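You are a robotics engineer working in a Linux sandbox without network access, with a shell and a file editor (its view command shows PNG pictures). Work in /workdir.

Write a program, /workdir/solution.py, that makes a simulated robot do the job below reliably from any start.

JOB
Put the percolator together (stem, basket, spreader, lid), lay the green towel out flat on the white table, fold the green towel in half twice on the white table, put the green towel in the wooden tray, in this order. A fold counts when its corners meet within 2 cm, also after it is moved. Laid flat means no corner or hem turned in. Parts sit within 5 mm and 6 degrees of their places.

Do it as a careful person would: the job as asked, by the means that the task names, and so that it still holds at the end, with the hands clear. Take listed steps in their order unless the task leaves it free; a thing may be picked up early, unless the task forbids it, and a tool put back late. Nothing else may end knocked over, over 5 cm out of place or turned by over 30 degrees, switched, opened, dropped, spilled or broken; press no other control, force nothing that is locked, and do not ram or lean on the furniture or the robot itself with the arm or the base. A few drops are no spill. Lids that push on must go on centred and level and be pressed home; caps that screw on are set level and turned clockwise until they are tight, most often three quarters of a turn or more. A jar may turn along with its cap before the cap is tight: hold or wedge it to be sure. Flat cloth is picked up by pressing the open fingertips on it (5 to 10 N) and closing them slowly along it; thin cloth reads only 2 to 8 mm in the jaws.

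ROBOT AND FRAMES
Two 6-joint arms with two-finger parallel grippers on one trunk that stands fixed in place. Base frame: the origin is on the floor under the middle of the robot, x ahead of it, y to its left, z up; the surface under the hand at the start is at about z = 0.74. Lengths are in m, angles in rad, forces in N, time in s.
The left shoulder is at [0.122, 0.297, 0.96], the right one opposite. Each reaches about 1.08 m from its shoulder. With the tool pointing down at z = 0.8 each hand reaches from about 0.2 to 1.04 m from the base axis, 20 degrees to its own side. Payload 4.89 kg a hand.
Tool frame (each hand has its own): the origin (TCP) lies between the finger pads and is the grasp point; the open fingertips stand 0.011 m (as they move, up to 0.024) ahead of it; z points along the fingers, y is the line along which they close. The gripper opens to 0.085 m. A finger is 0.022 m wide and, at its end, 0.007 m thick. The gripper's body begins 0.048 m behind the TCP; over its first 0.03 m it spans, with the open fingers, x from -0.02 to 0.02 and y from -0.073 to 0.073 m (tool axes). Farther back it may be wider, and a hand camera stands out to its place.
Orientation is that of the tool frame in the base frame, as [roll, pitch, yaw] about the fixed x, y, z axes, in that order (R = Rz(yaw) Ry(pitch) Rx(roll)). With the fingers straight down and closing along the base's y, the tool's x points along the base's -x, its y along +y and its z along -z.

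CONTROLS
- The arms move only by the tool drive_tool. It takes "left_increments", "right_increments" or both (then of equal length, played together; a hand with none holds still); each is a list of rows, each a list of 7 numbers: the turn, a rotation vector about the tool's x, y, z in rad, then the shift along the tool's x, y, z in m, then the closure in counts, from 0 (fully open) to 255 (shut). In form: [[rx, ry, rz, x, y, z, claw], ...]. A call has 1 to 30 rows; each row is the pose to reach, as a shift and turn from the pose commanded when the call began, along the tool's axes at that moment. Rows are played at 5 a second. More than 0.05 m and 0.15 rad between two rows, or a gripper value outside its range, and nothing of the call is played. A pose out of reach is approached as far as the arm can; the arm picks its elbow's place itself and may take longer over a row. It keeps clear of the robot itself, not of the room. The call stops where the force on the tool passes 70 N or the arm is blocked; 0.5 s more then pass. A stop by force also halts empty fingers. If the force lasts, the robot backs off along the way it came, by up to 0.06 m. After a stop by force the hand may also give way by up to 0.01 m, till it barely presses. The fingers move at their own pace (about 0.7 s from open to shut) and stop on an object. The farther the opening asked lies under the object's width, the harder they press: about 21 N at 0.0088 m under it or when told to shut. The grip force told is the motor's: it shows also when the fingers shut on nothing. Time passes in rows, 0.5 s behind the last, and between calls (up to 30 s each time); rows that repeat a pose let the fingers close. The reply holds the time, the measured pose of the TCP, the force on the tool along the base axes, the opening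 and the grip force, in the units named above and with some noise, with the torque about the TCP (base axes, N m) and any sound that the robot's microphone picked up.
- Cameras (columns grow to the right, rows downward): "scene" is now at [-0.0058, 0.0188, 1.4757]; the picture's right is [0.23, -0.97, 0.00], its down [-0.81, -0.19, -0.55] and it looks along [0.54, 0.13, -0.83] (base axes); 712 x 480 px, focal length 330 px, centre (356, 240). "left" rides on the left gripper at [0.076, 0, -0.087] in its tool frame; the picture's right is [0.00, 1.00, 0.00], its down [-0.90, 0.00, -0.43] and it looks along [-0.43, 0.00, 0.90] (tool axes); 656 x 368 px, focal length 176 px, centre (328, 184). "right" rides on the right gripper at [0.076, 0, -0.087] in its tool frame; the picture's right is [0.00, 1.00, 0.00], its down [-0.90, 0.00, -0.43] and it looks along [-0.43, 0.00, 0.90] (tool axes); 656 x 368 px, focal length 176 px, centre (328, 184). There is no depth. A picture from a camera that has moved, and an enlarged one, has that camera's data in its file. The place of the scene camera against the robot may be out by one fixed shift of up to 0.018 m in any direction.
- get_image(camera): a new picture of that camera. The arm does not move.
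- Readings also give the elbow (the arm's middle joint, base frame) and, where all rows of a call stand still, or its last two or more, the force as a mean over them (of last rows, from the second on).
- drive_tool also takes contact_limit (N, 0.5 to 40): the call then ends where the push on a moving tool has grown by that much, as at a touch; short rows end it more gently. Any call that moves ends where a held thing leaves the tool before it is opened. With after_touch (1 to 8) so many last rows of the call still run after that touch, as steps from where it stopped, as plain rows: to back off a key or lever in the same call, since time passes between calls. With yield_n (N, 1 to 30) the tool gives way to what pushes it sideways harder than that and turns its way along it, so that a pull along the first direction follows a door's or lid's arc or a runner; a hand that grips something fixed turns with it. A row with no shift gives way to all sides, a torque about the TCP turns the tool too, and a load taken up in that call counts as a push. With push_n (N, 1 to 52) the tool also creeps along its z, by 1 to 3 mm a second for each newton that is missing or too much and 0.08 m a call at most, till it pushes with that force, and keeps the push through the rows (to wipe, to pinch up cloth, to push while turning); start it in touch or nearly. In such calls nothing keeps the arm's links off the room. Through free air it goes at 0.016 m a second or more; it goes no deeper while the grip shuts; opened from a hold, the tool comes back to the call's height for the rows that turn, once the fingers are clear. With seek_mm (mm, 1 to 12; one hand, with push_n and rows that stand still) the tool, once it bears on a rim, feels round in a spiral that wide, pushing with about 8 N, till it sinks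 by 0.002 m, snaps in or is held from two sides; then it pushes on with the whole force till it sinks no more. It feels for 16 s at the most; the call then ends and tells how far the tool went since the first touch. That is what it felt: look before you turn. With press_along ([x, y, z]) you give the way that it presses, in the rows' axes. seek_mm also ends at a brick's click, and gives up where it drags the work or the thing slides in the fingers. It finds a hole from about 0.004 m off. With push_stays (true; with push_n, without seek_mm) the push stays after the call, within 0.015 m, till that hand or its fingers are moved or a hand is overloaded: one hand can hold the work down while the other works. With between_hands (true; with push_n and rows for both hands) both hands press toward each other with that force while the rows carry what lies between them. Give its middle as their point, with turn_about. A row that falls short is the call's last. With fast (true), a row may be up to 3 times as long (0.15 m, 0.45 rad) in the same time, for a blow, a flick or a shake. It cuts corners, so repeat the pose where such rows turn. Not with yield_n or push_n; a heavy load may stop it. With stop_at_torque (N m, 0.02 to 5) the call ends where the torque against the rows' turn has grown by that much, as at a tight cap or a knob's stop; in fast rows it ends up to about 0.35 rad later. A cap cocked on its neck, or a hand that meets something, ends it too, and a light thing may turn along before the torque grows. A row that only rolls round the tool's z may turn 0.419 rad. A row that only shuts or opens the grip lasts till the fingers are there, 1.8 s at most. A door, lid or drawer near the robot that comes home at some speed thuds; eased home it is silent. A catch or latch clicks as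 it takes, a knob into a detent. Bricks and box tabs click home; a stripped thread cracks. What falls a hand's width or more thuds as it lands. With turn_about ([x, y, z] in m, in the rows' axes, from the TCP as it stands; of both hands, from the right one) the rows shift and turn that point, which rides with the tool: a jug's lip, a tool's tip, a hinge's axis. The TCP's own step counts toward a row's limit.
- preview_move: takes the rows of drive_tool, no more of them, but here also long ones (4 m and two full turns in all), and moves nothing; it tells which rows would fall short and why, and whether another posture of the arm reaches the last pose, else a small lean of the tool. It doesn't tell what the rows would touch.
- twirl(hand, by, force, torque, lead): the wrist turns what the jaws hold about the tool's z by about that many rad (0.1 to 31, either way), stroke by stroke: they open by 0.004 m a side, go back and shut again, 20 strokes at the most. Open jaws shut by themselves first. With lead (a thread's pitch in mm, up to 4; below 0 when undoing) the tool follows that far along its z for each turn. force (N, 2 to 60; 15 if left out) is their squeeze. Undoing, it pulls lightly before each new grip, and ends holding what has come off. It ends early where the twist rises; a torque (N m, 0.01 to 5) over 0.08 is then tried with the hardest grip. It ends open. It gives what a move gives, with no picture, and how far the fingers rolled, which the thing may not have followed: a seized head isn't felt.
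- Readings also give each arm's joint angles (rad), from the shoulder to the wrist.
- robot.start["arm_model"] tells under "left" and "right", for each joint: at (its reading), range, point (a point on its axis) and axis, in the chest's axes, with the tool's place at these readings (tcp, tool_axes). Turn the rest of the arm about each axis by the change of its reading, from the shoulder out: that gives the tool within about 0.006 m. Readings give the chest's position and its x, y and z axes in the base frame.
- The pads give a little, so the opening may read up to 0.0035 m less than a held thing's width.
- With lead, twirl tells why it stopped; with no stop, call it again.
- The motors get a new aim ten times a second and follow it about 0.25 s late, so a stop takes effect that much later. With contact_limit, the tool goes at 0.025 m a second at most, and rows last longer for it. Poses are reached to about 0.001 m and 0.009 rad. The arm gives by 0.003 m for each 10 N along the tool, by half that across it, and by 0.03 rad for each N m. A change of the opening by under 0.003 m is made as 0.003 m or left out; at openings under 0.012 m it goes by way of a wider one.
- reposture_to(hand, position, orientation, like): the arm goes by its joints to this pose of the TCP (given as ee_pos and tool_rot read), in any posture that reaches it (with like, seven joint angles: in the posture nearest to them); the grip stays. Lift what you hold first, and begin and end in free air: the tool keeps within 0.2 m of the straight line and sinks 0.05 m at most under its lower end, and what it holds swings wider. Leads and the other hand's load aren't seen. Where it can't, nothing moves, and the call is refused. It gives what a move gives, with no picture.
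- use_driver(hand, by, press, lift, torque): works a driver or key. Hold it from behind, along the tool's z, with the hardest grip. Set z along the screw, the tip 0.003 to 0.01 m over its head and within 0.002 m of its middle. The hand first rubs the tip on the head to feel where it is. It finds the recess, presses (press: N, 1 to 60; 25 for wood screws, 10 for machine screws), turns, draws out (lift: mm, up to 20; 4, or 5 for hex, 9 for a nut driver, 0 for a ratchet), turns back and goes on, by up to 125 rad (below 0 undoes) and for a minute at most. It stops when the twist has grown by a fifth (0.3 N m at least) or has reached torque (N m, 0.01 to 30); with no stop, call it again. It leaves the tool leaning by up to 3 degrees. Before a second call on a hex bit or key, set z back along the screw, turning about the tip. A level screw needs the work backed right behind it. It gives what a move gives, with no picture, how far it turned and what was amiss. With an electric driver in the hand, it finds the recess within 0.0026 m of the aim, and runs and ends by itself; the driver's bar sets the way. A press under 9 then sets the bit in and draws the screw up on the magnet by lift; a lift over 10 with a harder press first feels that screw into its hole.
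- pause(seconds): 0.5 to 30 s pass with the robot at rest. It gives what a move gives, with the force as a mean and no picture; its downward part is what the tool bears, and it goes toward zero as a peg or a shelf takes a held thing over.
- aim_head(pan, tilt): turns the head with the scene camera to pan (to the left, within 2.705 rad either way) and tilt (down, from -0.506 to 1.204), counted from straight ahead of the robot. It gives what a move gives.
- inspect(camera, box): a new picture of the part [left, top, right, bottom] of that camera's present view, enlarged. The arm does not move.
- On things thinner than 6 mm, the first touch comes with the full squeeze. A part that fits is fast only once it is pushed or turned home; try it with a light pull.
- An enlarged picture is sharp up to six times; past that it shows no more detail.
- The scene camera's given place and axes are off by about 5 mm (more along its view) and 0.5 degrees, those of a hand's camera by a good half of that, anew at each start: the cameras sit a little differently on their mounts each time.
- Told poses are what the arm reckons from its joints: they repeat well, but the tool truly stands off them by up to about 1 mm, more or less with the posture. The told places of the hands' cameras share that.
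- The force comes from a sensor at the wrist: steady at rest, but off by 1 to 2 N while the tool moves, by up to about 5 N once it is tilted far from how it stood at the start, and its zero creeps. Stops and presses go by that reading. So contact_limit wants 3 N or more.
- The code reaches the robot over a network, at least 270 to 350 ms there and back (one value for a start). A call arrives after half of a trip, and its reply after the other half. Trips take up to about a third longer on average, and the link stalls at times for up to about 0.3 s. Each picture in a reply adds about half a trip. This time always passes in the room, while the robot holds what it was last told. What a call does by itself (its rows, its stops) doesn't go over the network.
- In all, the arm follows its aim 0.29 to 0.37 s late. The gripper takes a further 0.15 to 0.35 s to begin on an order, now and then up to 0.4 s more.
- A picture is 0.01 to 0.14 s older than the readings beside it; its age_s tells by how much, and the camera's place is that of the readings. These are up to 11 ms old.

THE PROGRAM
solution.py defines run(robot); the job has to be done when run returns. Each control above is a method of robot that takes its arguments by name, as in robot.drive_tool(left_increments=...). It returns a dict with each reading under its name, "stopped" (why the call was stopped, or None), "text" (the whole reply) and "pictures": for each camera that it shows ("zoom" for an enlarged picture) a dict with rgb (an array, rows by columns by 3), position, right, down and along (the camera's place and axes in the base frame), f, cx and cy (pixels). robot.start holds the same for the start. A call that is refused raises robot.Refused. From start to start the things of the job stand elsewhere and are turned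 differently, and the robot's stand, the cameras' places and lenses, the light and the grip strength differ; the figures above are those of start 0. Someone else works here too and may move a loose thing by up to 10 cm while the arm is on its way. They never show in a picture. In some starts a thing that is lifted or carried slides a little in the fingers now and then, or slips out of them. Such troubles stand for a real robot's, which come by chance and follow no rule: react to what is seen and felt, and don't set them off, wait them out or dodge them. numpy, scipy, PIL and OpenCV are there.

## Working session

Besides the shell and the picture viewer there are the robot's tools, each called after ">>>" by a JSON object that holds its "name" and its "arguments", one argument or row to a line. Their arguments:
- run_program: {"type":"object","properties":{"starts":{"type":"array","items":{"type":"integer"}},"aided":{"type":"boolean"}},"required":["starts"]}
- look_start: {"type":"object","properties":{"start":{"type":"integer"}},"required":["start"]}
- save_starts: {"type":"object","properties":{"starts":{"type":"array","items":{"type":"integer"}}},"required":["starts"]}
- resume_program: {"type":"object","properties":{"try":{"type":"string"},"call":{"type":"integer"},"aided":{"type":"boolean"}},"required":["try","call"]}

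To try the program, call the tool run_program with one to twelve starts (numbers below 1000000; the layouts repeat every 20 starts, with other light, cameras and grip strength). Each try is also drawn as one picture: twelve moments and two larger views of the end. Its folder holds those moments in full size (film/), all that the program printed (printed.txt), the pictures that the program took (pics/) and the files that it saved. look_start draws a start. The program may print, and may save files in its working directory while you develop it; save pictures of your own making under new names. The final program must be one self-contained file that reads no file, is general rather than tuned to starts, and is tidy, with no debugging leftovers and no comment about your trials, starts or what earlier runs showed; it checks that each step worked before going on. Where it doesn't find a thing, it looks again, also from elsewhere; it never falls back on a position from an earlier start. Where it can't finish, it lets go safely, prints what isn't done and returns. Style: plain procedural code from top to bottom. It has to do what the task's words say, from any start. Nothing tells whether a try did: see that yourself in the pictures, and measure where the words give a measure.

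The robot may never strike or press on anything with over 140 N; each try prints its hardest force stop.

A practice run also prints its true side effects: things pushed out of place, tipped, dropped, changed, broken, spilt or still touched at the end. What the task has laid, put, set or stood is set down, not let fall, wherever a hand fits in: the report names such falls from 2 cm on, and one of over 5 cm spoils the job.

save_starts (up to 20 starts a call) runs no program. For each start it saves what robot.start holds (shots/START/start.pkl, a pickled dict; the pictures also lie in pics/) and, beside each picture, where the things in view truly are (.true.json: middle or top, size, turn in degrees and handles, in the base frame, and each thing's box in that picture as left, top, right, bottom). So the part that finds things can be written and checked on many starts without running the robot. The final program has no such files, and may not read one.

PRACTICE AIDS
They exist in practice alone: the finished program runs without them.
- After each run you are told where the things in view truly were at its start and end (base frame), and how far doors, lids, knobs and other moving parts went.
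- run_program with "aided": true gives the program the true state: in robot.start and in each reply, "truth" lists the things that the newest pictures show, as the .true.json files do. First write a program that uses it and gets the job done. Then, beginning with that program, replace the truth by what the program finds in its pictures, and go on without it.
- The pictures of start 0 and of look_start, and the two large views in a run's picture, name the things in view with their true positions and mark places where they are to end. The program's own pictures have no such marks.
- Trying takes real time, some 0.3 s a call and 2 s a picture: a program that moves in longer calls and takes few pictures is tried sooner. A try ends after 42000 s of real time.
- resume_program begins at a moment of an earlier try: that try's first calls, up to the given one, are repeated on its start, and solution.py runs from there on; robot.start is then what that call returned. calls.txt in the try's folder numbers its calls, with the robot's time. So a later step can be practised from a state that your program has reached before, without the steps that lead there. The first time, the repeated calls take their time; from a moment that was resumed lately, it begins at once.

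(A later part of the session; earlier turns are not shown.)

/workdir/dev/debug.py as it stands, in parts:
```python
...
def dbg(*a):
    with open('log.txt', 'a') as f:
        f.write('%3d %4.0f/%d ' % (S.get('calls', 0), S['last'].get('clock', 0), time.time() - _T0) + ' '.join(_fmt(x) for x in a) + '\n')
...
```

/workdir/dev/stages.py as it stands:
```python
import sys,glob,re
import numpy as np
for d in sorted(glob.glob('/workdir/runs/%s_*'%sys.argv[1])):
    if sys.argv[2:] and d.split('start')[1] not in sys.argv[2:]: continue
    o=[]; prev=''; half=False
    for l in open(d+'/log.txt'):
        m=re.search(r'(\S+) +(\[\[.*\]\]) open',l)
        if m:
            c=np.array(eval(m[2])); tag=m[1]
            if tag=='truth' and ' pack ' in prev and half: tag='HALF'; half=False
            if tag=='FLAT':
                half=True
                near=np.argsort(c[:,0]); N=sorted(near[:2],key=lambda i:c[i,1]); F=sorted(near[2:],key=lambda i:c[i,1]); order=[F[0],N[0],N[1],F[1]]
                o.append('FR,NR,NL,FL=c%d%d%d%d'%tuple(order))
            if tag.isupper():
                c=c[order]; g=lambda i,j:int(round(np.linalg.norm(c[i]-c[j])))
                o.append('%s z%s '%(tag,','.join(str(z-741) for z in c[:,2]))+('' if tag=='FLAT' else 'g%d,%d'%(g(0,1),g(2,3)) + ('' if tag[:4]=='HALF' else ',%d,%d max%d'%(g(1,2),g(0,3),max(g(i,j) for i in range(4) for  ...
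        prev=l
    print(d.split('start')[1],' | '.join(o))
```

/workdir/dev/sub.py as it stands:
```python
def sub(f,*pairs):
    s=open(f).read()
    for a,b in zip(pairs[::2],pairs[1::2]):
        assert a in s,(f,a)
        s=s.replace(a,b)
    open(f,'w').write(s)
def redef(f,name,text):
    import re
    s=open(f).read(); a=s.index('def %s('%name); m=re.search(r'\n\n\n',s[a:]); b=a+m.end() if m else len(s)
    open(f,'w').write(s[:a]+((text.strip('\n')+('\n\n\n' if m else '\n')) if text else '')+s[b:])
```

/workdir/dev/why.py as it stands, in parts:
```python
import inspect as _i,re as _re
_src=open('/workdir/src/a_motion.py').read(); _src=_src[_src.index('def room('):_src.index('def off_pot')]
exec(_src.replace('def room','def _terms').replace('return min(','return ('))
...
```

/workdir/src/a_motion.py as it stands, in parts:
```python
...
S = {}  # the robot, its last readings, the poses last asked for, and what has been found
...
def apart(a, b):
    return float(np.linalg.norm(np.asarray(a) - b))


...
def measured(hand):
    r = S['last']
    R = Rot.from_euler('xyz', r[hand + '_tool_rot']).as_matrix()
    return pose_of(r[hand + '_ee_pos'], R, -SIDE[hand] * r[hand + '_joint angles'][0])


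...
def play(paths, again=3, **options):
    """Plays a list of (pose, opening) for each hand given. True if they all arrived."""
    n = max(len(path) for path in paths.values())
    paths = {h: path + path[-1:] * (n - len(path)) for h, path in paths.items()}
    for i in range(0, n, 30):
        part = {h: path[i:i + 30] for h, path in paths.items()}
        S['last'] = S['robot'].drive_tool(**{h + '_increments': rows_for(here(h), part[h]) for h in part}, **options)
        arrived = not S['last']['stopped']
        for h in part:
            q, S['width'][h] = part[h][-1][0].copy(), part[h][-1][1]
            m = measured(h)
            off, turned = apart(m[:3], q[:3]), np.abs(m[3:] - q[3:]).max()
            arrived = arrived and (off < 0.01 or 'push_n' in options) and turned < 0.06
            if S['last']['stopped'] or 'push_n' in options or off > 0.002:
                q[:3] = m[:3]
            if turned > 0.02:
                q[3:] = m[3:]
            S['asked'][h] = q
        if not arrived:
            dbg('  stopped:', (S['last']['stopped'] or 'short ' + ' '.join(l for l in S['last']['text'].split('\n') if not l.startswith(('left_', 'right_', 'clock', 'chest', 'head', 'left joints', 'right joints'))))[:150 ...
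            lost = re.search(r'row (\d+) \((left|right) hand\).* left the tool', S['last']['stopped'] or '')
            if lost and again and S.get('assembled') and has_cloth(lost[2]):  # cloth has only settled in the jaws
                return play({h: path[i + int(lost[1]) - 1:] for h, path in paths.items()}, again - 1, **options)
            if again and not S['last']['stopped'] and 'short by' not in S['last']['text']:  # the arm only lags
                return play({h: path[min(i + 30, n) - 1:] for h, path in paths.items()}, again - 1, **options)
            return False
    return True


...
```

```bash
cd /workdir/src && cat > /workdir/tmp/e.py <<'EOF'
exec(open('/workdir/dev/sub.py').read())
sub('a_motion.py',
"""            if again and not S['last']['stopped'] and 'short by' not in S['last']['text']:  # the arm only lags
                return play({h: path[min(i + 30, n) - 1:] for h, path in paths.items()}, again - 1, **options)
""", "",
"""        arrived = not S['last']['stopped']
""", """        arrived = not S['last']['stopped']
        if arrived and not options and any(apart(measured(h)[:3], path[-1][0][:3]) > 0.008 for h, path in part.items()):
            dbg('  lagging', *[(measured(h) - part[h][-1][0], S['last'][h + '_force'], S['last'][h + '_joint angles']) for h in part])
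            S['last'] = S['robot'].pause(seconds=1.5)
""")
EOF
python3 /workdir/tmp/e.py && cd .. && python3 dev/build.py dev && cat tmp/t1.py | head -30
```

```text
2080 lines
UNDEFINED S0 in restore
unused: []
exec(open('/workdir/dev/fake.py').read())
import time
msgs=[]; dbg=lambda *a: msgs.append(a); dbg_snap=dbg_pinched=lambda *a:None
for s in range(20):
    t0=time.time(); fake(s); t0=time.time()-t0; ts=turning_spot()
    pack=lying(QUARTERED,np.array([*(ts[:2]+0.075*heading(ts[2])),ts[2]-QUARTER])); msgs.clear()
    half=lying(HALVED,np.array([*(S['spot']+[0.115-DRAG,0]),-QUARTER]))
    sm=[]
    for P,i,l in ((half,2,2),(half,3,2),(pack,3,4)):
        smooth(P['corners'],i,l); sm.append([h for h in HANDS if apart(tip(h)[:2],P['corners'][i])<0.03])
    inward = wrap(2 * S['tray']['turn']) / 2 - QUARTER
    entry = S['tray']['at'] - 0.19 * heading(inward)
    way = max(inward + np.arange(-0.6, 0.61, 0.1), key=lambda w: min(0.03, room_to_carry(entry - 0.164 * heading(w), w)) - 0.02 * abs(w - inward))
    spot, turn = entry - 0.164 * heading(way), wrap(way + QUARTER - pack['turn'])
    o=[]; sweep=min(room_round(lying(QUARTERED,st)['corners'])+0.01 for st in between(np.array([[*pack['at'], pack['turn']], [*spot, pack['turn'] + turn]])))
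    for k in range(3):
        stops = between(np.array([[*pack['at'], pack['turn']], [*spot, pack['turn'] + turn]]))
        swivel(pack,spot,turn); m=msgs[-1]; o.append((list(m[1])[0],int(m[2]),m[3]))
        if m[2]==m[3]: break
        pack=lying(QUARTERED,stops[m[2]-1]); turn=wrap(way + QUARTER - pack['turn'])
    print(s,'%.1fs'%t0,(S['spot']-[0,S['middle'][1]]).round(3),round(1000*room_at_hem(lying(FLAT,np.append(S['spot'],0)))),sm,o,'turn %.2f sweep %.3f'%(turn,sweep),round(LOG['least'],3))
```

>>> {"name": "run_program", "arguments": {
  "starts": [180,181,185,188,190,192,193,194,195,197,198,199],
  "aided": true
}}

```text
start 180: the program ran to its end; ended at 925 s after 396 calls; force stops 0; side effects: none; picture: runs/099_start180/film.png
truly, at the start (base frame, m): pump stem middle [0.611, 0.65, 0.811], turned 152.0 degrees; coffee basket middle [0.445, 0.648, 0.769], turned 88.0 degrees; spreader disc middle [0.333, 0.6, 0.757], turned -102.0 degrees; percolator lid middle [0.339, 0.403, 0.765], turned -118.0 degrees; green towel middle [0.541, 0.255, 0.757], its own corners [[0.518, 0.381, 0.741], [0.453, 0.284, 0.741], [0.621, 0.194, 0.741], [0.587, 0.373, 0.741]], 31% lying open; white table top [0.675, 0.145, 0.74], turned -90.0 degrees; linen tray top [0.554, -0.25, 0.745], turned -73.0 degrees; wooden tray middle [0.554, -0.25, 0.754], turned -73.0 degrees
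truly, at the end (base frame, m): pump stem middle [0.536, 0.484, 0.815], turned 163.0 degrees; coffee basket middle [0.536, 0.484, 0.833], turned 97.0 degrees; spreader disc middle [0.536, 0.484, 0.861], turned -93.0 degrees; percolator lid middle [0.535, 0.482, 0.89], turned -117.0 degrees; green towel middle [0.783, -0.101, 0.749], its own corners [[0.923, -0.128, 0.741], [0.709, 0.044, 0.744], [0.67, 0.03, 0.741], [0.859, -0.01, 0.742]], 36% lying open; white table top [0.675, 0.145, 0.74], turned -90.0 degrees; linen tray top [0.554, -0.25, 0.745], turned -73.0 degrees; percolator pot middle [0.547, 0.482, 0.814], turned -92.0 degrees; draining board middle [0.475, 0.545, 0.744], turned -90.0 degrees; wooden tray middle [0.554, -0.25, 0.754], turned -73.0 degrees
The job is done.

start 181: the program ran to its end; ended at 987 s after 405 calls; force stops 0; side effects: none; picture: runs/099_start181/film.png
truly, at the start (base frame, m): pump stem middle [0.67, 0.492, 0.808], turned -123.0 degrees; coffee basket middle [0.478, 0.463, 0.769], turned -90.0 degrees; spreader disc middle [0.357, 0.5, 0.757], turned -170.0 degrees; percolator lid middle [0.368, 0.299, 0.767], turned -168.0 degrees; green towel middle [0.541, 0.105, 0.757], its own corners [[0.517, 0.232, 0.741], [0.453, 0.134, 0.741], [0.621, 0.044, 0.741], [0.587, 0.223, 0.741]], 31% lying open; white table top [0.675, -0.005, 0.74], turned -90.0 degrees; linen tray top [0.532, -0.443, 0.745], turned -90.0 degrees; percolator pot middle [0.546, 0.335, 0.814], turned -90.0 degrees; draining board middle [0.475, 0.395, 0.744], turned -90.0 degrees
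truly, at the end (base frame, m): pump stem middle [0.533, 0.334, 0.815], turned -124.0 degrees; coffee basket middle [0.533, 0.335, 0.833], turned -90.0 degrees; spreader disc middle [0.533, 0.334, 0.861], turned 179.0 degrees; percolator lid middle [0.535, 0.334, 0.89], turned -171.0 degrees; green towel middle [0.738, -0.177, 0.748], its own corners [[0.834, -0.228, 0.741], [0.638, -0.055, 0.742], [0.603, -0.01, 0.741], [0.76, -0.099, 0.741]], 36% lying open; white table top [0.675, -0.005, 0.74], turned -90.0 degrees; linen tray top [0.532, -0.443, 0.745], turned -90.0 degrees; percolator pot middle [0.546, 0.335, 0.814], turned -90.0 degrees; draining board middle [0.475, 0.395, 0.744], turned -90.0 degrees; wooden tray middle [0.532, -0.443, 0.754], turned -90.0 degrees
The job is done.

start 185: the program ran to its end; ended at 914 s after 409 calls; force stops 0; side effects: none; picture: runs/099_start185/film.png
truly, at the start (base frame, m): pump stem middle [0.697, 0.583, 0.811], turned 142.0 degrees; coffee basket middle [0.515, 0.569, 0.769], turned 16.0 degrees; spreader disc middle [0.402, 0.571, 0.757], turned 89.0 degrees; percolator lid middle [0.387, 0.401, 0.767], turned -47.0 degrees; green towel middle [0.591, 0.205, 0.757], its own corners [[0.567, 0.332, 0.741], [0.503, 0.234, 0.741], [0.671, 0.144, 0.741], [0.637, 0.323, 0.741]], 31% lying open; white table top [0.725, 0.095, 0.74], turned -90.0 degrees; linen tray top [0.601, -0.329, 0.745], turned -82.0 degrees; percolator pot middle [0.595, 0.435, 0.814], turned -90.0 degrees; draining board middle [0.525, 0.495, 0.744], turned -90.0 degrees; wooden tray middle [0.601, -0.329, 0.754], turned -82.0 degrees
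truly, at the end (base frame, m): pump stem middle [0.584, 0.433, 0.815], turned 140.0 degrees; coffee basket middle [0.584, 0.433, 0.833], turned 15.0 degrees; spreader disc middle [0.584, 0.433, 0.861], turned 89.0 degrees; percolator lid middle [0.585, 0.435, 0.89], turned -47.0 degrees; green towel middle [0.607, -0.326, 0.749], its own corners [[0.493, -0.275, 0.753], [0.488, -0.267, 0.749], [0.49, -0.267, 0.748], [0.493, -0.269, 0.746]], 26% lying open; white table top [0.725, 0.095, 0.74], turned -90.0 degrees; linen tray top [0.601, -0.329, 0.745], turned -82.0 degrees; percolator pot middle [0.596, 0.435, 0.814], turned -90.0 degrees; draining board middle [0.525, 0.495, 0.744], turned -90.0 degrees; wooden tray middle [0.601, -0.329, 0.754], turned -82.0 degrees
The job is done.

start 188: the program ran to its end; ended at 942 s after 392 calls; force stops 0; side effects: none; picture: runs/099_start188/film.png
truly, at the start (base frame, m): pump stem middle [0.787, 0.689, 0.811], turned 74.0 degrees; coffee basket middle [0.643, 0.685, 0.769], turned 94.0 degrees; spreader disc middle [0.496, 0.708, 0.757], turned -25.0 degrees; percolator lid middle [0.466, 0.507, 0.767], turned -52.0 degrees; green towel middle [0.691, 0.305, 0.757], its own corners [[0.668, 0.431, 0.741], [0.603, 0.334, 0.741], [0.771, 0.244, 0.741], [0.737, 0.423, 0.741]], 31% lying open; white table top [0.825, 0.195, 0.74], turned -90.0 degrees; linen tray top [0.609, -0.187, 0.745], turned -79.0 degrees; wooden tray middle [0.609, -0.187, 0.754], turned -79.0 degrees; percolator pot middle [0.696, 0.535, 0.814], turned -90.0 degrees; draining board middle [0.625, 0.595, 0.744], turned -90.0 degrees
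truly, at the end (base frame, m): pump stem middle [0.685, 0.534, 0.815], turned 74.0 degrees; coffee basket middle [0.685, 0.534, 0.833], turned 92.0 degrees; spreader disc middle [0.685, 0.533, 0.861], turned -25.0 degrees; percolator lid middle [0.685, 0.535, 0.89], turned -51.0 degrees; green towel middle [0.792, 0.0, 0.757], its own corners [[0.884, 0.055, 0.741], [0.66, 0.152, 0.748], [0.753, 0.096, 0.748], [0.973, -0.11, 0.743]], 32% lying open; white table top [0.825, 0.195, 0.74], turned -90.0 degrees; linen tray top [0.609, -0.187, 0.745], turned -79.0 degrees; percolator pot middle [0.696, 0.535, 0.814], turned -90.0 degrees; draining board middle [0.625, 0.595, 0.744], turned -90.0 degrees; wooden tray middle [0.609, -0.187, 0.754], turned -79.0 degrees
The job is done.

start 190: the program ran to its end; ended at 894 s after 391 calls; force stops 0; side effects: none; picture: runs/099_start190/film.png
truly, at the start (base frame, m): pump stem middle [0.718, 0.567, 0.811], turned -101.0 degrees; coffee basket middle [0.578, 0.563, 0.769], turned -90.0 degrees; spreader disc middle [0.438, 0.585, 0.757], turned 61.0 degrees; percolator lid middle [0.47, 0.433, 0.767], turned -90.0 degrees; green towel middle [0.641, 0.205, 0.757], its own corners [[0.618, 0.331, 0.741], [0.553, 0.234, 0.741], [0.721, 0.144, 0.741], [0.687, 0.323, 0.741]], 31% lying open; white table top [0.775, 0.095, 0.74], turned -90.0 degrees; linen tray top [0.68, -0.302, 0.745], turned -114.0 degrees; percolator pot middle [0.646, 0.435, 0.814], turned -90.0 degrees; wooden tray middle [0.68, -0.302, 0.754], turned -114.0 degrees; draining board middle [0.575, 0.495, 0.744], turned -90.0 degrees
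truly, at the end (base frame, m): pump stem middle [0.635, 0.434, 0.815], turned -102.0 degrees; coffee basket middle [0.635, 0.434, 0.833], turned -90.0 degrees; spreader disc middle [0.634, 0.434, 0.861], turned 60.0 degrees; percolator lid middle [0.636, 0.435, 0.89], turned -90.0 degrees; green towel middle [0.826, -0.038, 0.752], its own corners [[0.967, -0.048, 0.749], [0.648, 0.026, 0.741], [0.682, 0.053, 0.741], [0.852, 0.05, 0.741]], 37% lying open; white table top [0.775, 0.095, 0.74], turned -90.0 degrees; linen tray top [0.68, -0.302, 0.745], turned -114.0 degrees; percolator pot middle [0.646, 0.435, 0.814], turned -90.0 degrees; draining board middle [0.575, 0.495, 0.744], turned -90.0 degrees; wooden tray middle [0.68, -0.302, 0.754], turned -114.0 degrees
The job is done.

start 192: the program ran to its end; ended at 906 s after 397 calls; force stops 0; side effects: none; picture: runs/099_start192/film.png
truly, at the start (base frame, m): pump stem middle [0.611, 0.521, 0.811], turned 158.0 degrees; coffee basket middle [0.482, 0.582, 0.767], turned 79.0 degrees; spreader disc middle [0.314, 0.514, 0.757], turned -69.0 degrees; percolator lid middle [0.376, 0.305, 0.765], turned -97.0 degrees; green towel middle [0.541, 0.155, 0.757], its own corners [[0.518, 0.281, 0.741], [0.453, 0.184, 0.741], [0.621, 0.094, 0.741], [0.587, 0.273, 0.741]], 31% lying open; white table top [0.675, 0.045, 0.74], turned -90.0 degrees; linen tray top [0.484, -0.353, 0.745], turned -97.0 degrees; percolator pot middle [0.546, 0.385, 0.814], turned -90.0 degrees; draining board middle [0.475, 0.445, 0.744], turned -90.0 degrees
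truly, at the end (base frame, m): pump stem middle [0.532, 0.383, 0.815], turned 157.0 degrees; coffee basket middle [0.532, 0.383, 0.833], turned 87.0 degrees; spreader disc middle [0.532, 0.383, 0.861], turned -74.0 degrees; percolator lid middle [0.532, 0.384, 0.89], turned -97.0 degrees; green towel middle [0.744, -0.18, 0.75], its own corners [[0.835, -0.226, 0.741], [0.691, -0.06, 0.743], [0.647, -0.036, 0.741], [0.786, -0.094, 0.741]], 38% lying open; white table top [0.675, 0.045, 0.74], turned -90.0 degrees; linen tray top [0.484, -0.353, 0.745], turned -97.0 degrees; percolator pot middle [0.543, 0.383, 0.814], turned -91.0 degrees; draining board middle [0.475, 0.445, 0.744], turned -90.0 degrees; wooden tray middle [0.484, -0.353, 0.754], turned -97.0 degrees
The job is done.

start 193: the program ran to its end; ended at 921 s after 390 calls; force stops 0; side effects: none; picture: runs/099_start193/film.png
truly, at the start (base frame, m): pump stem middle [0.713, 0.628, 0.81], turned -153.0 degrees; coffee basket middle [0.561, 0.667, 0.769], turned -105.0 degrees; spreader disc middle [0.359, 0.645, 0.757], turned 116.0 degrees; percolator lid middle [0.385, 0.451, 0.767], turned -161.0 degrees; green towel middle [0.591, 0.255, 0.757], its own corners [[0.568, 0.381, 0.741], [0.503, 0.284, 0.741], [0.671, 0.194, 0.741], [0.637, 0.373, 0.741]], 31% lying open; white table top [0.725, 0.145, 0.74], turned -90.0 degrees; linen tray top [0.586, -0.298, 0.745], turned -78.0 degrees; percolator pot middle [0.596, 0.485, 0.814], turned -90.0 degrees; draining board middle [0.525, 0.545, 0.744], turned -90.0 degrees
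truly, at the end (base frame, m): pump stem middle [0.585, 0.484, 0.815], turned -154.0 degrees; coffee basket middle [0.584, 0.484, 0.833], turned -105.0 degrees; spreader disc middle [0.585, 0.484, 0.861], turned 116.0 degrees; percolator lid middle [0.586, 0.485, 0.89], turned -161.0 degrees; green towel middle [0.784, -0.082, 0.75], its own corners [[0.909, -0.13, 0.741], [0.688, 0.0, 0.741], [0.618, 0.063, 0.741], [0.843, 0.016, 0.741]], 38% lying open; white table top [0.725, 0.145, 0.74], turned -90.0 degrees; linen tray top [0.586, -0.298, 0.745], turned -78.0 degrees; percolator pot middle [0.596, 0.485, 0.814], turned -90.0 degrees; draining board middle [0.525, 0.545, 0.744], turned -90.0 degrees; wooden tray middle [0.586, -0.298, 0.754], turned -78.0 degrees
The job is done.

start 194: the program ran to its end; ended at 1326 s after 532 calls; force stops 0; side effects: none; picture: runs/099_start194/film.png
truly, at the start (base frame, m): pump stem middle [0.691, 0.512, 0.811], turned 75.0 degrees; coffee basket middle [0.517, 0.494, 0.769], turned 77.0 degrees; spreader disc middle [0.401, 0.433, 0.757], turned -105.0 degrees; percolator lid middle [0.39, 0.297, 0.767], turned -80.0 degrees; green towel middle [0.591, 0.105, 0.757], its own corners [[0.568, 0.231, 0.741], [0.503, 0.134, 0.741], [0.671, 0.044, 0.741], [0.637, 0.223, 0.741]], 31% lying open; white table top [0.725, -0.005, 0.74], turned -90.0 degrees; linen tray top [0.588, -0.411, 0.745], turned -77.0 degrees; percolator pot middle [0.596, 0.335, 0.814], turned -90.0 degrees; draining board middle [0.525, 0.395, 0.744], turned -90.0 degrees; wooden tray middle [0.588, -0.411, 0.754], turned -77.0 degrees
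truly, at the end (base frame, m): pump stem middle [0.583, 0.336, 0.815], turned 91.0 degrees; coffee basket middle [0.583, 0.336, 0.833], turned 89.0 degrees; spreader disc middle [0.583, 0.335, 0.861], turned -92.0 degrees; percolator lid middle [0.584, 0.338, 0.89], turned -79.0 degrees; green towel middle [0.755, -0.164, 0.753], its own corners [[0.793, -0.074, 0.754], [0.6, -0.07, 0.741], [0.714, -0.069, 0.741], [0.913, -0.168, 0.741]], 35% lying open; white table top [0.725, -0.005, 0.74], turned -90.0 degrees; linen tray top [0.588, -0.411, 0.745], turned -77.0 degrees; percolator pot middle [0.594, 0.338, 0.814], turned -90.0 degrees; draining board middle [0.525, 0.395, 0.744], turned -90.0 degrees; wooden tray middle [0.588, -0.411, 0.754], turned -77.0 degrees
The job is done.

start 195: the program ran to its end; ended at 938 s after 391 calls; force stops 0; side effects: none; picture: runs/099_start195/film.png
truly, at the start (base frame, m): pump stem middle [0.644, 0.55, 0.811], turned -96.0 degrees; coffee basket middle [0.528, 0.513, 0.769], turned -90.0 degrees; spreader disc middle [0.414, 0.477, 0.757], turned -148.0 degrees; percolator lid middle [0.395, 0.308, 0.766], turned -20.0 degrees; green towel middle [0.591, 0.155, 0.757], its own corners [[0.568, 0.281, 0.741], [0.503, 0.184, 0.741], [0.671, 0.094, 0.741], [0.637, 0.273, 0.741]], 31% lying open; white table top [0.725, 0.045, 0.74], turned -90.0 degrees; linen tray top [0.596, -0.358, 0.745], turned -64.0 degrees; percolator pot middle [0.596, 0.385, 0.814], turned -90.0 degrees; draining board middle [0.525, 0.445, 0.744], turned -90.0 degrees; wooden tray middle [0.596, -0.358, 0.754], turned -64.0 degrees
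truly, at the end (base frame, m): pump stem middle [0.584, 0.384, 0.815], turned -96.0 degrees; coffee basket middle [0.584, 0.385, 0.833], turned -90.0 degrees; spreader disc middle [0.584, 0.384, 0.861], turned -148.0 degrees; percolator lid middle [0.586, 0.385, 0.89], turned -20.0 degrees; green towel middle [0.771, -0.131, 0.75], its own corners [[0.996, -0.168, 0.741], [0.64, -0.069, 0.741], [0.622, 0.031, 0.747], [0.825, -0.013, 0.742]], 44% lying open; white table top [0.725, 0.045, 0.74], turned -90.0 degrees; linen tray top [0.596, -0.358, 0.745], turned -64.0 degrees; percolator pot middle [0.596, 0.385, 0.814], turned -90.0 degrees; draining board middle [0.525, 0.445, 0.744], turned -90.0 degrees; wooden tray middle [0.596, -0.358, 0.754], turned -64.0 degrees
The job is done.

start 197: the program ran to its end; ended at 920 s after 392 calls; force stops 0; side effects: none; picture: runs/099_start197/film.png
truly, at the start (base frame, m): pump stem middle [0.717, 0.574, 0.809], turned -94.0 degrees; coffee basket middle [0.528, 0.563, 0.769], turned -90.0 degrees; spreader disc middle [0.408, 0.58, 0.757], turned 14.0 degrees; percolator lid middle [0.381, 0.44, 0.767], turned 71.0 degrees; green towel middle [0.591, 0.205, 0.757], its own corners [[0.568, 0.331, 0.741], [0.503, 0.234, 0.741], [0.671, 0.144, 0.741], [0.637, 0.323, 0.741]], 31% lying open; white table top [0.725, 0.095, 0.74], turned -90.0 degrees; linen tray top [0.61, -0.348, 0.745], turned -69.0 degrees; percolator pot middle [0.596, 0.435, 0.814], turned -90.0 degrees; draining board middle [0.525, 0.495, 0.744], turned -90.0 degrees; wooden tray middle [0.61, -0.348, 0.754], turned -69.0 degrees
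truly, at the end (base frame, m): pump stem middle [0.584, 0.434, 0.815], turned -95.0 degrees; coffee basket middle [0.584, 0.434, 0.833], turned -90.0 degrees; spreader disc middle [0.584, 0.433, 0.861], turned 13.0 degrees; percolator lid middle [0.586, 0.435, 0.89], turned 67.0 degrees; green towel middle [0.804, -0.113, 0.75], its own corners [[0.944, -0.105, 0.762], [0.689, -0.046, 0.741], [0.657, 0.053, 0.75], [0.808, -0.084, 0.741]], 34% lying open; white table top [0.725, 0.095, 0.74], turned -90.0 degrees; linen tray top [0.61, -0.348, 0.745], turned -69.0 degrees; percolator pot middle [0.596, 0.435, 0.814], turned -90.0 degrees; draining board middle [0.525, 0.495, 0.744], turned -90.0 degrees; wooden tray middle [0.61, -0.348, 0.754], turned -69.0 degrees
The job is done.

start 198: the program ran to its end; ended at 1496 s after 619 calls; force stops 0; side effects: none; picture: runs/099_start198/film.png
truly, at the start (base frame, m): pump stem middle [0.687, 0.534, 0.809], turned 48.0 degrees; coffee basket middle [0.543, 0.45, 0.769], turned 179.0 degrees; spreader disc middle [0.424, 0.511, 0.757], turned -7.0 degrees; percolator lid middle [0.395, 0.353, 0.767], turned 2.0 degrees; green towel middle [0.591, 0.105, 0.757], its own corners [[0.568, 0.231, 0.741], [0.503, 0.134, 0.741], [0.671, 0.044, 0.741], [0.637, 0.223, 0.741]], 31% lying open; white table top [0.725, -0.005, 0.74], turned -90.0 degrees; linen tray top [0.627, -0.396, 0.745], turned -75.0 degrees; percolator pot middle [0.596, 0.335, 0.814], turned -90.0 degrees; draining board middle [0.525, 0.395, 0.744], turned -90.0 degrees
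truly, at the end (base frame, m): pump stem middle [0.584, 0.336, 0.815], turned 61.0 degrees; coffee basket middle [0.584, 0.336, 0.833], turned -180.0 degrees; spreader disc middle [0.584, 0.336, 0.861], turned 0.0 degrees; percolator lid middle [0.582, 0.336, 0.89], turned 2.0 degrees; green towel middle [0.636, -0.391, 0.749], its own corners [[0.513, -0.35, 0.749], [0.517, -0.352, 0.746], [0.51, -0.361, 0.756], [0.526, -0.359, 0.756]], 26% lying open; white table top [0.725, -0.005, 0.74], turned -90.0 degrees; linen tray top [0.627, -0.396, 0.745], turned -75.0 degrees; percolator pot middle [0.593, 0.336, 0.814], turned -90.0 degrees; draining board middle [0.525, 0.395, 0.744], turned -90.0 degrees; wooden tray middle [0.627, -0.396, 0.754], turned -75.0 degrees
The job is done.

start 199: the program ran to its end; ended at 1647 s after 691 calls; force stops 0; side effects: none; picture: runs/099_start199/film.png
truly, at the start (base frame, m): pump stem middle [0.665, 0.479, 0.811], turned -14.0 degrees; coffee basket middle [0.476, 0.462, 0.769], turned 1.0 degrees; spreader disc middle [0.365, 0.465, 0.757], turned 89.0 degrees; percolator lid middle [0.369, 0.301, 0.766], turned -88.0 degrees; green towel middle [0.591, 0.105, 0.757], its own corners [[0.568, 0.231, 0.741], [0.503, 0.134, 0.741], [0.671, 0.044, 0.741], [0.637, 0.223, 0.741]], 31% lying open; white table top [0.725, -0.005, 0.74], turned -90.0 degrees; linen tray top [0.577, -0.395, 0.745], turned -102.0 degrees; percolator pot middle [0.596, 0.335, 0.814], turned -90.0 degrees; draining board middle [0.525, 0.395, 0.744], turned -90.0 degrees; wooden tray middle [0.577, -0.395, 0.754], turned -102.0 degrees
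truly, at the end (base frame, m): pump stem middle [0.585, 0.334, 0.815], turned -14.0 degrees; coffee basket middle [0.585, 0.334, 0.833], turned 1.0 degrees; spreader disc middle [0.585, 0.334, 0.861], turned 89.0 degrees; percolator lid middle [0.585, 0.335, 0.89], turned -88.0 degrees; green towel middle [0.583, -0.393, 0.749], its own corners [[0.488, -0.306, 0.754], [0.488, -0.307, 0.746], [0.485, -0.312, 0.759], [0.492, -0.307, 0.76]], 26% lying open; white table top [0.725, -0.005, 0.74], turned -90.0 degrees; linen tray top [0.577, -0.395, 0.745], turned -102.0 degrees; percolator pot middle [0.596, 0.335, 0.814], turned -90.0 degrees; draining board middle [0.525, 0.395, 0.744], turned -90.0 degrees; wooden tray middle [0.577, -0.395, 0.754], turned -102.0 degrees
The job is done.
```

```bash
cd /workdir && python3 dev/stages.py 099 | cut -c1-330; python3 dev/carry.py 099; grep -h "real time" runs/099_*/log.txt; grep -c FETCHED runs/099_*/log.txt; grep -H -A1 "lagging\|stopped: short\|DBG FAILED" runs/099_*/log.txt | cut -c1-420
```

```text
180 FR,NR,NL,FL=c3210 | FLAT z2,5,0,0  | HALF z0,1,10,0 g2,13 | FOLDED z0,2,2,5 g2,8,4,5 max8 | AWAY z5,7,8,11 g3,8,2,7 max8 | FETCHED z1,0,3,0 g193,275,42,134 max298
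181 FR,NR,NL,FL=c3210 | FLAT z10,4,0,5  | HALF z0,1,6,5 g5,5 | FOLDED z0,0,3,6 g5,3,4,7 max7 | AWAY z5,6,8,10 g3,5,2,5 max6 | FETCHED z0,0,1,0 g180,261,57,149 max318
185 FR,NR,NL,FL=c3210 | FLAT z2,2,0,1  | HALF z0,1,6,1 g4,6 | FOLDED z0,2,3,7 g3,6,3,10 max10 | AWAY z5,7,8,12 g4,7,2,10 max10
188 FR,NR,NL,FL=c0123 | FLAT z2,4,0,0  | HALF z0,2,4,0 g5,6 | FOLDED z0,1,2,5 g5,12,4,11 max15 | AWAY z5,6,10,11 g4,24,6,27 max29 | FETCHED z0,7,7,2 g244,301,109,187 max408
190 FR,NR,NL,FL=c3210 | FLAT z3,7,1,0  | HALF z0,1,1,0 g4,7 | FOLDED z0,0,3,7 g7,4,6,12 max12 | AWAY z5,6,8,12 g5,6,3,7 max7 | FETCHED z0,0,0,8 g170,328,43,151 max328
192 FR,NR,NL,FL=c3210 | FLAT z6,1,10,0  | HALF z0,1,2,0 g8,8 | FOLDED z0,2,9,11 g9,4,8,13 max13 | AWAY z6,8,15,15 g5,4,8,9 max9 | FETCHED z0,0,2,0 g151,220,50,141 max267
193 FR,NR,NL,FL=c3210 | FLAT z0,0,0,0  | HALF z0,0,2,0 g15,4 | FOLDED z0,2,4,6 g11,4,8,20 max20 | AWAY z5,7,7,14 g11,12,6,22 max22 | FETCHED z0,0,0,0 g230,256,94,160 max349
194 FR,NR,NL,FL=c0123 | FLAT z0,0,0,7  | HALF z0,2,17,0 g6,18 | FOLDED z0,2,0,10 g3,14,13,11 max14 | AWAY z5,7,5,17 g2,16,11,12 max16 | FETCHED z13,0,0,0 g193,222,114,153 max328
195 FR,NR,NL,FL=c3210 | FLAT z5,0,0,0  | HALF z0,1,3,0 g12,4 | FOLDED z0,0,1,6 g11,9,5,16 max16 | AWAY z5,7,8,13 g9,13,1,15 max15 | FETCHED z1,6,0,0 g208,370,102,231 max424
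197 FR,NR,NL,FL=c3210 | FLAT z2,0,0,0  | HALF z0,2,3,1 g4,4 | FOLDED z0,2,3,12 g4,13,7,13 max13 | AWAY z5,7,8,18 g3,16,5,15 max16 | FETCHED z0,9,0,21 g204,263,104,139 max328
198 FR,NR,NL,FL=c1032 | FLAT z0,0,14,0  | HALF z0,12,2,0 g12,14 | FOLDED z0,4,7,5 g5,19,16,12 max19 | AWAY z5,8,15,15 g5,16,17,15 max17
199 FR,NR,NL,FL=c1032 | FLAT z4,0,12,5  | HALF z1,9,3,0 g9,6 | FOLDED z0,9,14,13 g9,12,6,17 max17 | AWAY z5,13,19,18 g8,9,7,14 max15
099_start180 fold x [0 7 3 2] y [2 0 1 1] gaps  7  8  8  7 trace dy [1 1 0 1] carry dy [ 0 -1  2  0] 0.7687 ['072', '019', '045']
099_start181 fold x [4 5 5 0] y [1 2 0 1] gaps  7  8  8  5 trace dy [4 3 4 4] carry dy [-1  0  0  2] 0.7699 ['043', '020', '043']
099_start185 fold x [0 4 2 0] y [7 4 2 0] gaps  9  9  9 10 trace dy [4 4 4 4] carry dy [-2 -1  1  1] 0.7702 ['029', '023', '047']
099_start188 fold x [ 9 12 11  0] y [4 0 4 8] gaps 14 14 24 28 trace dy [  0   0   1 -11] carry dy [ 1  2 -1 -4] 0.7692 ['056', '022', '041']
099_start190 fold x [ 9 10  7  0] y [5 4 0 2] gaps 11  9  9  7 trace dy [6 8 7 8] carry dy [-1  0  0  2] 0.7693 ['043', '020', '040']
099_start192 fold x [7 7 8 0] y [4 0 4 1] gaps 13 12 12  9 trace dy [2 2 1 2] carry dy [-1  0  0  3] 0.7703 ['067', '061', '045']
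099_start193 fold x [0 3 5 9] y [17 17 10  0] gaps 20 21 21 21 trace dy [1 1 1 0] carry dy [-3  0  1  0] 0.7696 ['041', '020', '044']
099_start194 fold x [ 2  0 13  6] y [3 2 0 6] gaps 13 18 17 16 trace dy [-5 -6 -5 -5] carry dy [ 0  1 -2  0] 0.7681 ['024', '024', '032']
099_start195 fold x [0 8 4 7] y [13 13 11  0] gaps 15 14 15 14 trace dy [1 1 0 1] carry dy [-2 -1  2  1] 0.7702 ['056', '020', '040']
099_start197 fold x [0 9 3 3] y [3 0 3 0] gaps 13 15 14 15 trace dy [-2 -3 -3 -3] carry dy [-1  0  0  0] 0.7693 ['050', '022', '043']
099_start198 fold x [12 10  4  0] y [10  9 18  0] gaps 18 18 18 17 trace dy [ 0 -1 -1 -2] carry dy [0 0 0 2] 0.7699 ['060', '055', '039']
099_start199 fold x [6 7 0 7] y [ 3  2 10  0] gaps 16 17 16 14 trace dy [-3 -2 -2 -3] carry dy [ 0 -2  0  0] 0.7692 ['047', '014', '040']
396  924/2724 real time 2724
405  987/2761 real time 2761
409  914/2561 real time 2562
392  941/2816 real time 2816
391  894/2534 real time 2535
397  906/2672 real time 2673
390  921/2709 real time 2710
532 1326/4025 real time 4025
391  938/2731 real time 2731
392  920/2695 real time 2696
619 1496/5040 real time 5041
691 1647/5225 real time 5225
runs/099_start180/log.txt:1
runs/099_start181/log.txt:1
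runs/099_start185/log.txt:0
runs/099_start188/log.txt:1
runs/099_start190/log.txt:1
runs/099_start192/log.txt:1
runs/099_start193/log.txt:1
runs/099_start194/log.txt:1
runs/099_start195/log.txt:1
runs/099_start197/log.txt:1
runs/099_start198/log.txt:0
runs/099_start199/log.txt:0
runs/099_start185/log.txt:408  908/2557 DBG FAILED   ~~~~~~~~~~~~~^^^^^^^^^^^^^
runs/099_start185/log.txt-  File "solution.py", line 1497, in look_at_towel
--
runs/099_start188/log.txt:166  372/973   lagging ([ 0.0007 -0.0006 -0.0005  0.0013 -0.0024 -0.0009] (0.100 0.400 0.300) (0.003 1.033 0.000 0.888 1.918 1.571 -2.087)) ([-0.0039  0.0073 -0.0044  0.0015 -0.0084  0.0123] (0.200 0.100 -0.500) (0.356 1.182 0.000 0.703 2.171 1.520 -0.360))
runs/099_start188/log.txt-169  376/998     peek10 laid [[928,19,741],[604,-23,745],[538,262,744],[917,300,744]] open 0.780 top 0.768 d01,02,03,12,13,23 (326 459 281 292 449 380)
--
runs/099_start188/log.txt:378  912/2764   lagging ([-0.0023  0.0063 -0.0084  0.0034 -0.006   0.0152] (0.000 0.700 -0.700) (0.222 1.112 0.000 0.600 1.709 1.555 2.676))
runs/099_start188/log.txt:379  915/2776   stopped: short  (0.011 0.015 (-0.300 0.800 -0.600))
runs/099_start188/log.txt-388  928/2806 FETCHED [[884,55,741],[660,152,748],[753,96,748],[973,-110,743]] open 0.320 top 0.800 d01,02,03,12,13,23 (244 137 187 108 408 301)
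```

```bash
cd /workdir && python3 dev/brief.py 099 | cut -c1-700
```

```text
180 lid@117 | #39@120 .28 T43 T24 | #43@174 .92 nh.95 {0/c2:2 z8 b.00 h.03 s19} AGAIN-1 slide | #48@214 .94 nh.96 {} smooth | #54@234 .94 nh.96 {} FLAT@234 P#62[298 296 224 222] smooth P#66[297 297 226 225] slide P#68[299 296 224 228] P#73[230 298 227 160] P#79[230 229 148 147] smooth P#82[230 230 147 146] FOLDED@331(7 4 5 4 5 2) P#85[229 228 148 148] P#91[224 226 143 148] AWAY@368(7 6 6 2 4 2) 2724s
181 lid@129 | #42@132 .28 T43 T27 | #46@186 .85 nh.95 AGAIN-1 slide | #51@225 .94 nh.95 {1/c3:7 z14 b.15 h.09 s12} smooth | #57@245 .94 nh.95 {1/c3:4 z11 b.00 h.04 s8} FLAT@245 P#65[296 297 224 224] smooth P#69[295 298 225 222] slide P#71[294 298 224 225] P#76[226 298 225 162] P#82[229 229 147 146] smooth P#85[229 229 148 148] FOLDED@341(3 6 7 3 5 5) P#88[228 226 148 148] P#94[218 224 146 148] AWAY@377(4 5 5 2 4 3) 2761s
185 lid@137 | #48@140 .28 T43 T26 | #52@194 .86 nh.95 AGAIN-1 slide | #57@233 .94 nh.95 {} smooth | #63@253 .94 nh.95 {} FLAT@253 P#71[297 292 227 223] smooth P#75[296 294 226 224] slide P#77[302 294 224 224] P#82[234 296 228 159] P#88[230 230 147 147] smooth P#91[230 230 147 148] FOLDED@348(6 7 9 3 6 3) P#94[229 230 148 148] P#100[219 226 147 147] AWAY@383(7 8 10 2 6 4) STOP@393(lost) 2562s
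188 lid@116 | #39@119 .28 T43 T25 | #43@175 .76 nh.95 AGAIN-1 slide | #48@214 .93 nh.95 {} smooth | #54@234 .94 nh.95 {} FLAT@234 P#62[297 294 223 224] smooth P#66[297 294 223 221] slide P#68[298 294 225 225] P#73[227 296 226 160] P#79[229 233 147 145] smooth P#82[228 233 148 146] FOLDED@330(5 2 11 4 14 12) P#85[228 230 146 148] P#91[220 231 145 154] AWAY@365(3 5 26 6 28 24) STOP@379(short  (0.011 0.015 (-0.300 0.800 -0.600))) 2816s
190 lid@116 | #39@119 .27 T42 T26 | #43@173 .86 nh.94 AGAIN-1 slide | #48@212 .94 nh.95 {0/c2:2 z8 b.02 h.05 s7} smooth | #54@232 .94 nh.95 {0/c2:3 z8 b.02 h.04 s3} FLAT@232 P#62[295 299 226 222] smooth P#66[295 299 225 222] slide P#68[298 298 226 222] P#73[228 299 226 161] P#79[230 231 147 147] smooth P#82[229 230 149 148] FOLDED@328(4 8 11 5 10 7) P#85[228 228 148 147] P#91[217 225 147 149] AWAY@363(6 7 7 3 6 5) 2535s
192 lid@122 | #42@125 .28 T43 T24 | #46@179 .90 nh.95 {0/c2:2 z3 b.01 h.11 s29,1/c3:5 z2 b.54 h.36 s37,3/c1:12 z13 b.59 h.24 s9} AGAIN-1 slide | #51@218 .93 nh.95 {3/c1:10 z11 b.67 h.31 s9} smooth | #57@238 .95 nh.96 {3/c1:3 z11 b.06 h.04 s8} FLAT@238 P#65[296 296 224 222] smooth P#69[295 297 225 223] slide P#71[296 296 224 224] P#76[220 296 225 164] P#82[231 231 148 147] smooth P#85[230 231 148 147] FOLDED@334(4 9 13 8 11 8) P#88[227 229 149 150] P#94[220 226 148 147] AWAY@369(4 8 9 8 9 4) 2673s
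193 lid@116 | #39@119 .28 T43 T26 | #43@173 .85 nh.95 AGAIN-1 slide | #48@212 .93 nh.95 {} smooth | #54@232 .93 nh.95 {} FLAT@232 P#62[297 292 225 225] smooth P#66[297 292 225 224] slide P#68[303 293 219 222] P#73[233 295 230 160] P#79[227 230 149 145] smooth P#82[227 228 150 144] FOLDED@327(3 9 20 7 18 10) P#85[229 234 150 145] P#91[225 235 134 146] AWAY@362(11 14 21 5 16 10) 2710s
194 lid@117 | #39@120 .27 T42 T26 | #43@174 .77 nh.88 STOP@184(lost) empty@193 | #47@201 .81 nh.80 T49 T25 | #51@256 .71 nh.86 T47 T26 | #55@311 .82 nh.94 AGAIN-1 slide | #60@350 .93 nh.94 {2/c3:10 z20 b.85 h.54 s13} smooth | #66@371 .93 nh.94 {2/c3:6 z8 b.04 h.03 s6} FLAT@371 P#74[295 291 221 227] smooth P#78[294 294 220 226] slide P#80[298 296 222 226] P#85[224 296 223 167] P#91[226 226 142 142] smooth P#94[229 230 146 145] FOLDED@467(2 11 11 13 10 13) P#97[233 231 144 147] P#103[222 228 146 151] AWAY@504(2 9 12 10 10 16) 4025s
195 lid@116 | #39@119 .27 T42 T22 | #43@173 .89 nh.95 {1/c3:3 z5 b.07 h.28 s30,2/c0:17 z1 b.74 h.50 s32} AGAIN-1 slide | #48@213 .93 nh.95 {} smooth | #54@233 .94 nh.95 {} FLAT@233 P#62[295 289 225 222] smooth P#66[295 289 227 222] slide P#68[300 290 218 222] P#73[232 295 227 151] P#79[225 225 150 145] smooth P#82[225 225 149 143] FOLDED@328(9 7 15 4 13 11) P#85[226 230 149 145] P#91[216 229 146 147] AWAY@363(12 12 14 1 10 9) 2731s
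197 lid@116 | #39@119 .28 T42 T27 | #43@173 .86 nh.95 AGAIN-1 slide | #48@212 .93 nh.95 {} smooth | #54@232 .93 nh.96 {} FLAT@232 P#62[294 292 226 222] smooth P#66[295 293 227 224] slide P#68[302 294 224 222] P#73[230 294 228 154] P#79[229 230 147 145] smooth P#82[228 230 146 145] FOLDED@328(13 10 12 6 6 3) P#85[231 229 146 146] P#91[219 226 142 148] AWAY@363(15 13 15 5 5 3) 2696s
198 lid@125 | #43@128 .28 T43 T23 | #47@182 .79 nh.78 T50 T35 T49 T26 | #53@276 .68 nh.75 T48 T26 | #57@332 .51 T45 T32 T47 T23 | #63@426 .80 nh.90 AGAIN-1 slide | #68@465 .93 nh.93 {3/c3:19 z10 b.87 h.48 s14} smooth | #74@486 .93 nh.92 {3/c3:7 z15 b.17 h.19 s12} FLAT@486 P#82[299 292 226 221] smooth P#86[298 293 226 222] slide P#88[294 296 222 224] P#93[222 297 226 163] P#99[228 234 147 147] smooth P#102[228 232 146 147] FOLDED@583(4 11 15 11 15 18) P#105[229 230 148 149] P#111[225 228 147 148] AWAY@618(5 13 17 15 15 16) 5041s
199 lid@116 | #39@119 .27 T40 T38 T21 | #44@192 .76 nh.81 T49 T26 | #48@247 .61 nh.61 T49 T35 T50 nextNone | #56@329 .30 T51 T16 | #60@384 .60 nh.64 T50 T26 | #64@439 .84 nh.93 AGAIN-1 slide | #69@478 .93 nh.95 {2/c3:16 z1 b.89 h.49 s9} smooth | #75@499 .93 nh.95 {2/c3:17 z1 b.89 h.49 s8} AGAIN1 slide | #80@538 .93 nh.94 {3/c3:13 z10 b.86 h.46 s13} smooth | #86@559 .94 nh.94 {3/c3:6 z13 b.02 h.16 s12} FLAT@559 P#94[296 292 225 219] smooth P#98[296 295 226 219] slide P#100[296 296 225 223] P#105[224 297 225 159] P#111[227 232 148 148] smooth P#114[226 232 147 146] FOLDED@655(9 10 5 16 14 12) P#117[230 230 150 148] P#123[223 229 145 147] AWAY@690(8 8 7 14 14 8) 5225s
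```

```bash
cd /workdir && awk '$1>=335 && $1<=368' runs/099_start188/log.txt | cut -c1-200; ls runs/099_start188/peek*; ls runs/099_start185/peek* | tail -5; cat dev/zoom.py
```

```text
337  812/2300     press 4.800 (left 0.300 5.400 0.7541)
343  824/2339   pack #85 [228. 230. 146. 148.] fill 0.963
343  824/2339     truth [[474,241,741],[479,243,742],[475,242,743],[469,233,746]] open 0.260 top 0.758 d01,02,03,12,13,23 (5 2 10 4 14 11)
343  824/2339 CARRY [0.5817 0.1626] -1.596 -1.396 0.039
345  831/2344   still there 0.957 0.996
347  836/2359     press 6.900 (left -0.100 6.400 0.7676)
349  841/2384   pinched (left [ 0.6472  0.096   0.7692 -1.616 ] 0.0056 4)
350  841/2386     peek29 pinched [[478,240,741],[483,241,742],[479,240,744],[474,231,747]] open 0.230 top 0.773 d01,02,03,12,13,23 (5 3 11 4 14 10)
352  849/2442   pinched (left [ 0.6412  0.1064  0.7824 -1.616 ] 0.0022 26) (right [ 0.5656  0.0939  0.7659 -0.0452] 0.0041 26)
353  849/2445     peek30 traced [[477,240,741],[482,241,742],[478,241,744],[471,220,747]] open 0.240 top 0.776 d01,02,03,12,13,23 (5 3 21 4 24 22)
358  856/2509     peek31 shut [[477,239,741],[482,240,742],[478,240,744],[471,219,747]] open 0.240 top 0.773 d01,02,03,12,13,23 (5 3 21 4 24 22)
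360  862/2556     peek32 in [[490,-144,746],[493,-142,747],[489,-145,751],[489,-169,752]] open 0.250 top 0.790 d01,02,03,12,13,23 (3 5 25 6 27 24)
365  873/2585   tray 0.702 [0. 0.] 0.000
365  873/2585   pack #91 [220. 231. 145. 154.] fill 0.935
365  873/2585     truth [[489,-144,746],[492,-142,747],[489,-146,751],[488,-170,752]] open 0.260 top 0.767 d01,02,03,12,13,23 (3 5 26 6 28 24)
365  873/2585 AWAY [[489,-144,746],[492,-142,747],[489,-146,751],[488,-170,752]] open 0.260 top 0.767 d01,02,03,12,13,23 (3 5 26 6 28 24)
368  877/2588   tray 0.710 [0. 0.] 0.000
runs/099_start188/peek01_hanging.png
runs/099_start188/peek02_laid.png
runs/099_start188/peek03_slack.png
runs/099_start188/peek04_taut.png
runs/099_start188/peek05_hanging.png
runs/099_start188/peek06_laid.png
runs/099_start188/peek07_slack.png
runs/099_start188/peek08_taut.png
runs/099_start188/peek09_hanging.png
runs/099_start188/peek10_laid.png
runs/099_start188/peek11_traced.png
runs/099_start188/peek12_traced.png
runs/099_start188/peek13_again.png
runs/099_start188/peek14_smoothed.png
runs/099_start188/peek15_smoothed.png
runs/099_start188/peek16_smoothed.png
runs/099_start188/peek17_smoothed.png
runs/099_start188/peek18_traced.png
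runs/099_start188/peek19_traced.png
runs/099_start188/peek20_down.png
runs/099_start188/peek21_smoothed.png
runs/099_start188/peek22_smoothed.png
runs/099_start188/peek23_pinched.png
runs/099_start188/peek24_traced.png
runs/099_start188/peek25_shut.png
runs/099_start188/peek26_traced.png
runs/099_start188/peek27_down.png
runs/099_start188/peek28_smoothed.png
runs/099_start188/peek29_pinched.png
runs/099_start188/peek30_traced.png
runs/099_start188/peek31_shut.png
runs/099_start188/peek32_in.png
runs/099_start188/peek33_hanging.png
runs/099_start185/peek28_smoothed.png
runs/099_start185/peek29_pinched.png
runs/099_start185/peek30_traced.png
runs/099_start185/peek31_shut.png
runs/099_start185/peek32_in.png
"""zoom.py out.png size cx,cy run:shots ..."""
import sys
src=open('/workdir/dev/plan.py').read().split("if __name__")[0].replace("mid=np.array([0.6,S['table']['at'][1]+0.0]) if C is None else (C.min(0)+C.max(0))/2","mid=np.array(t['centre'][:2])")
exec(src)
size=float(sys.argv[2])
ims=[topview(files_of(a),size/int(os.environ.get('PX',520)),(size,size))[0] for a in sys.argv[3:]]
cv2.imwrite(sys.argv[1],grid(ims,min(int(os.environ.get('COLS',3)),len(ims)))[...,::-1])
```

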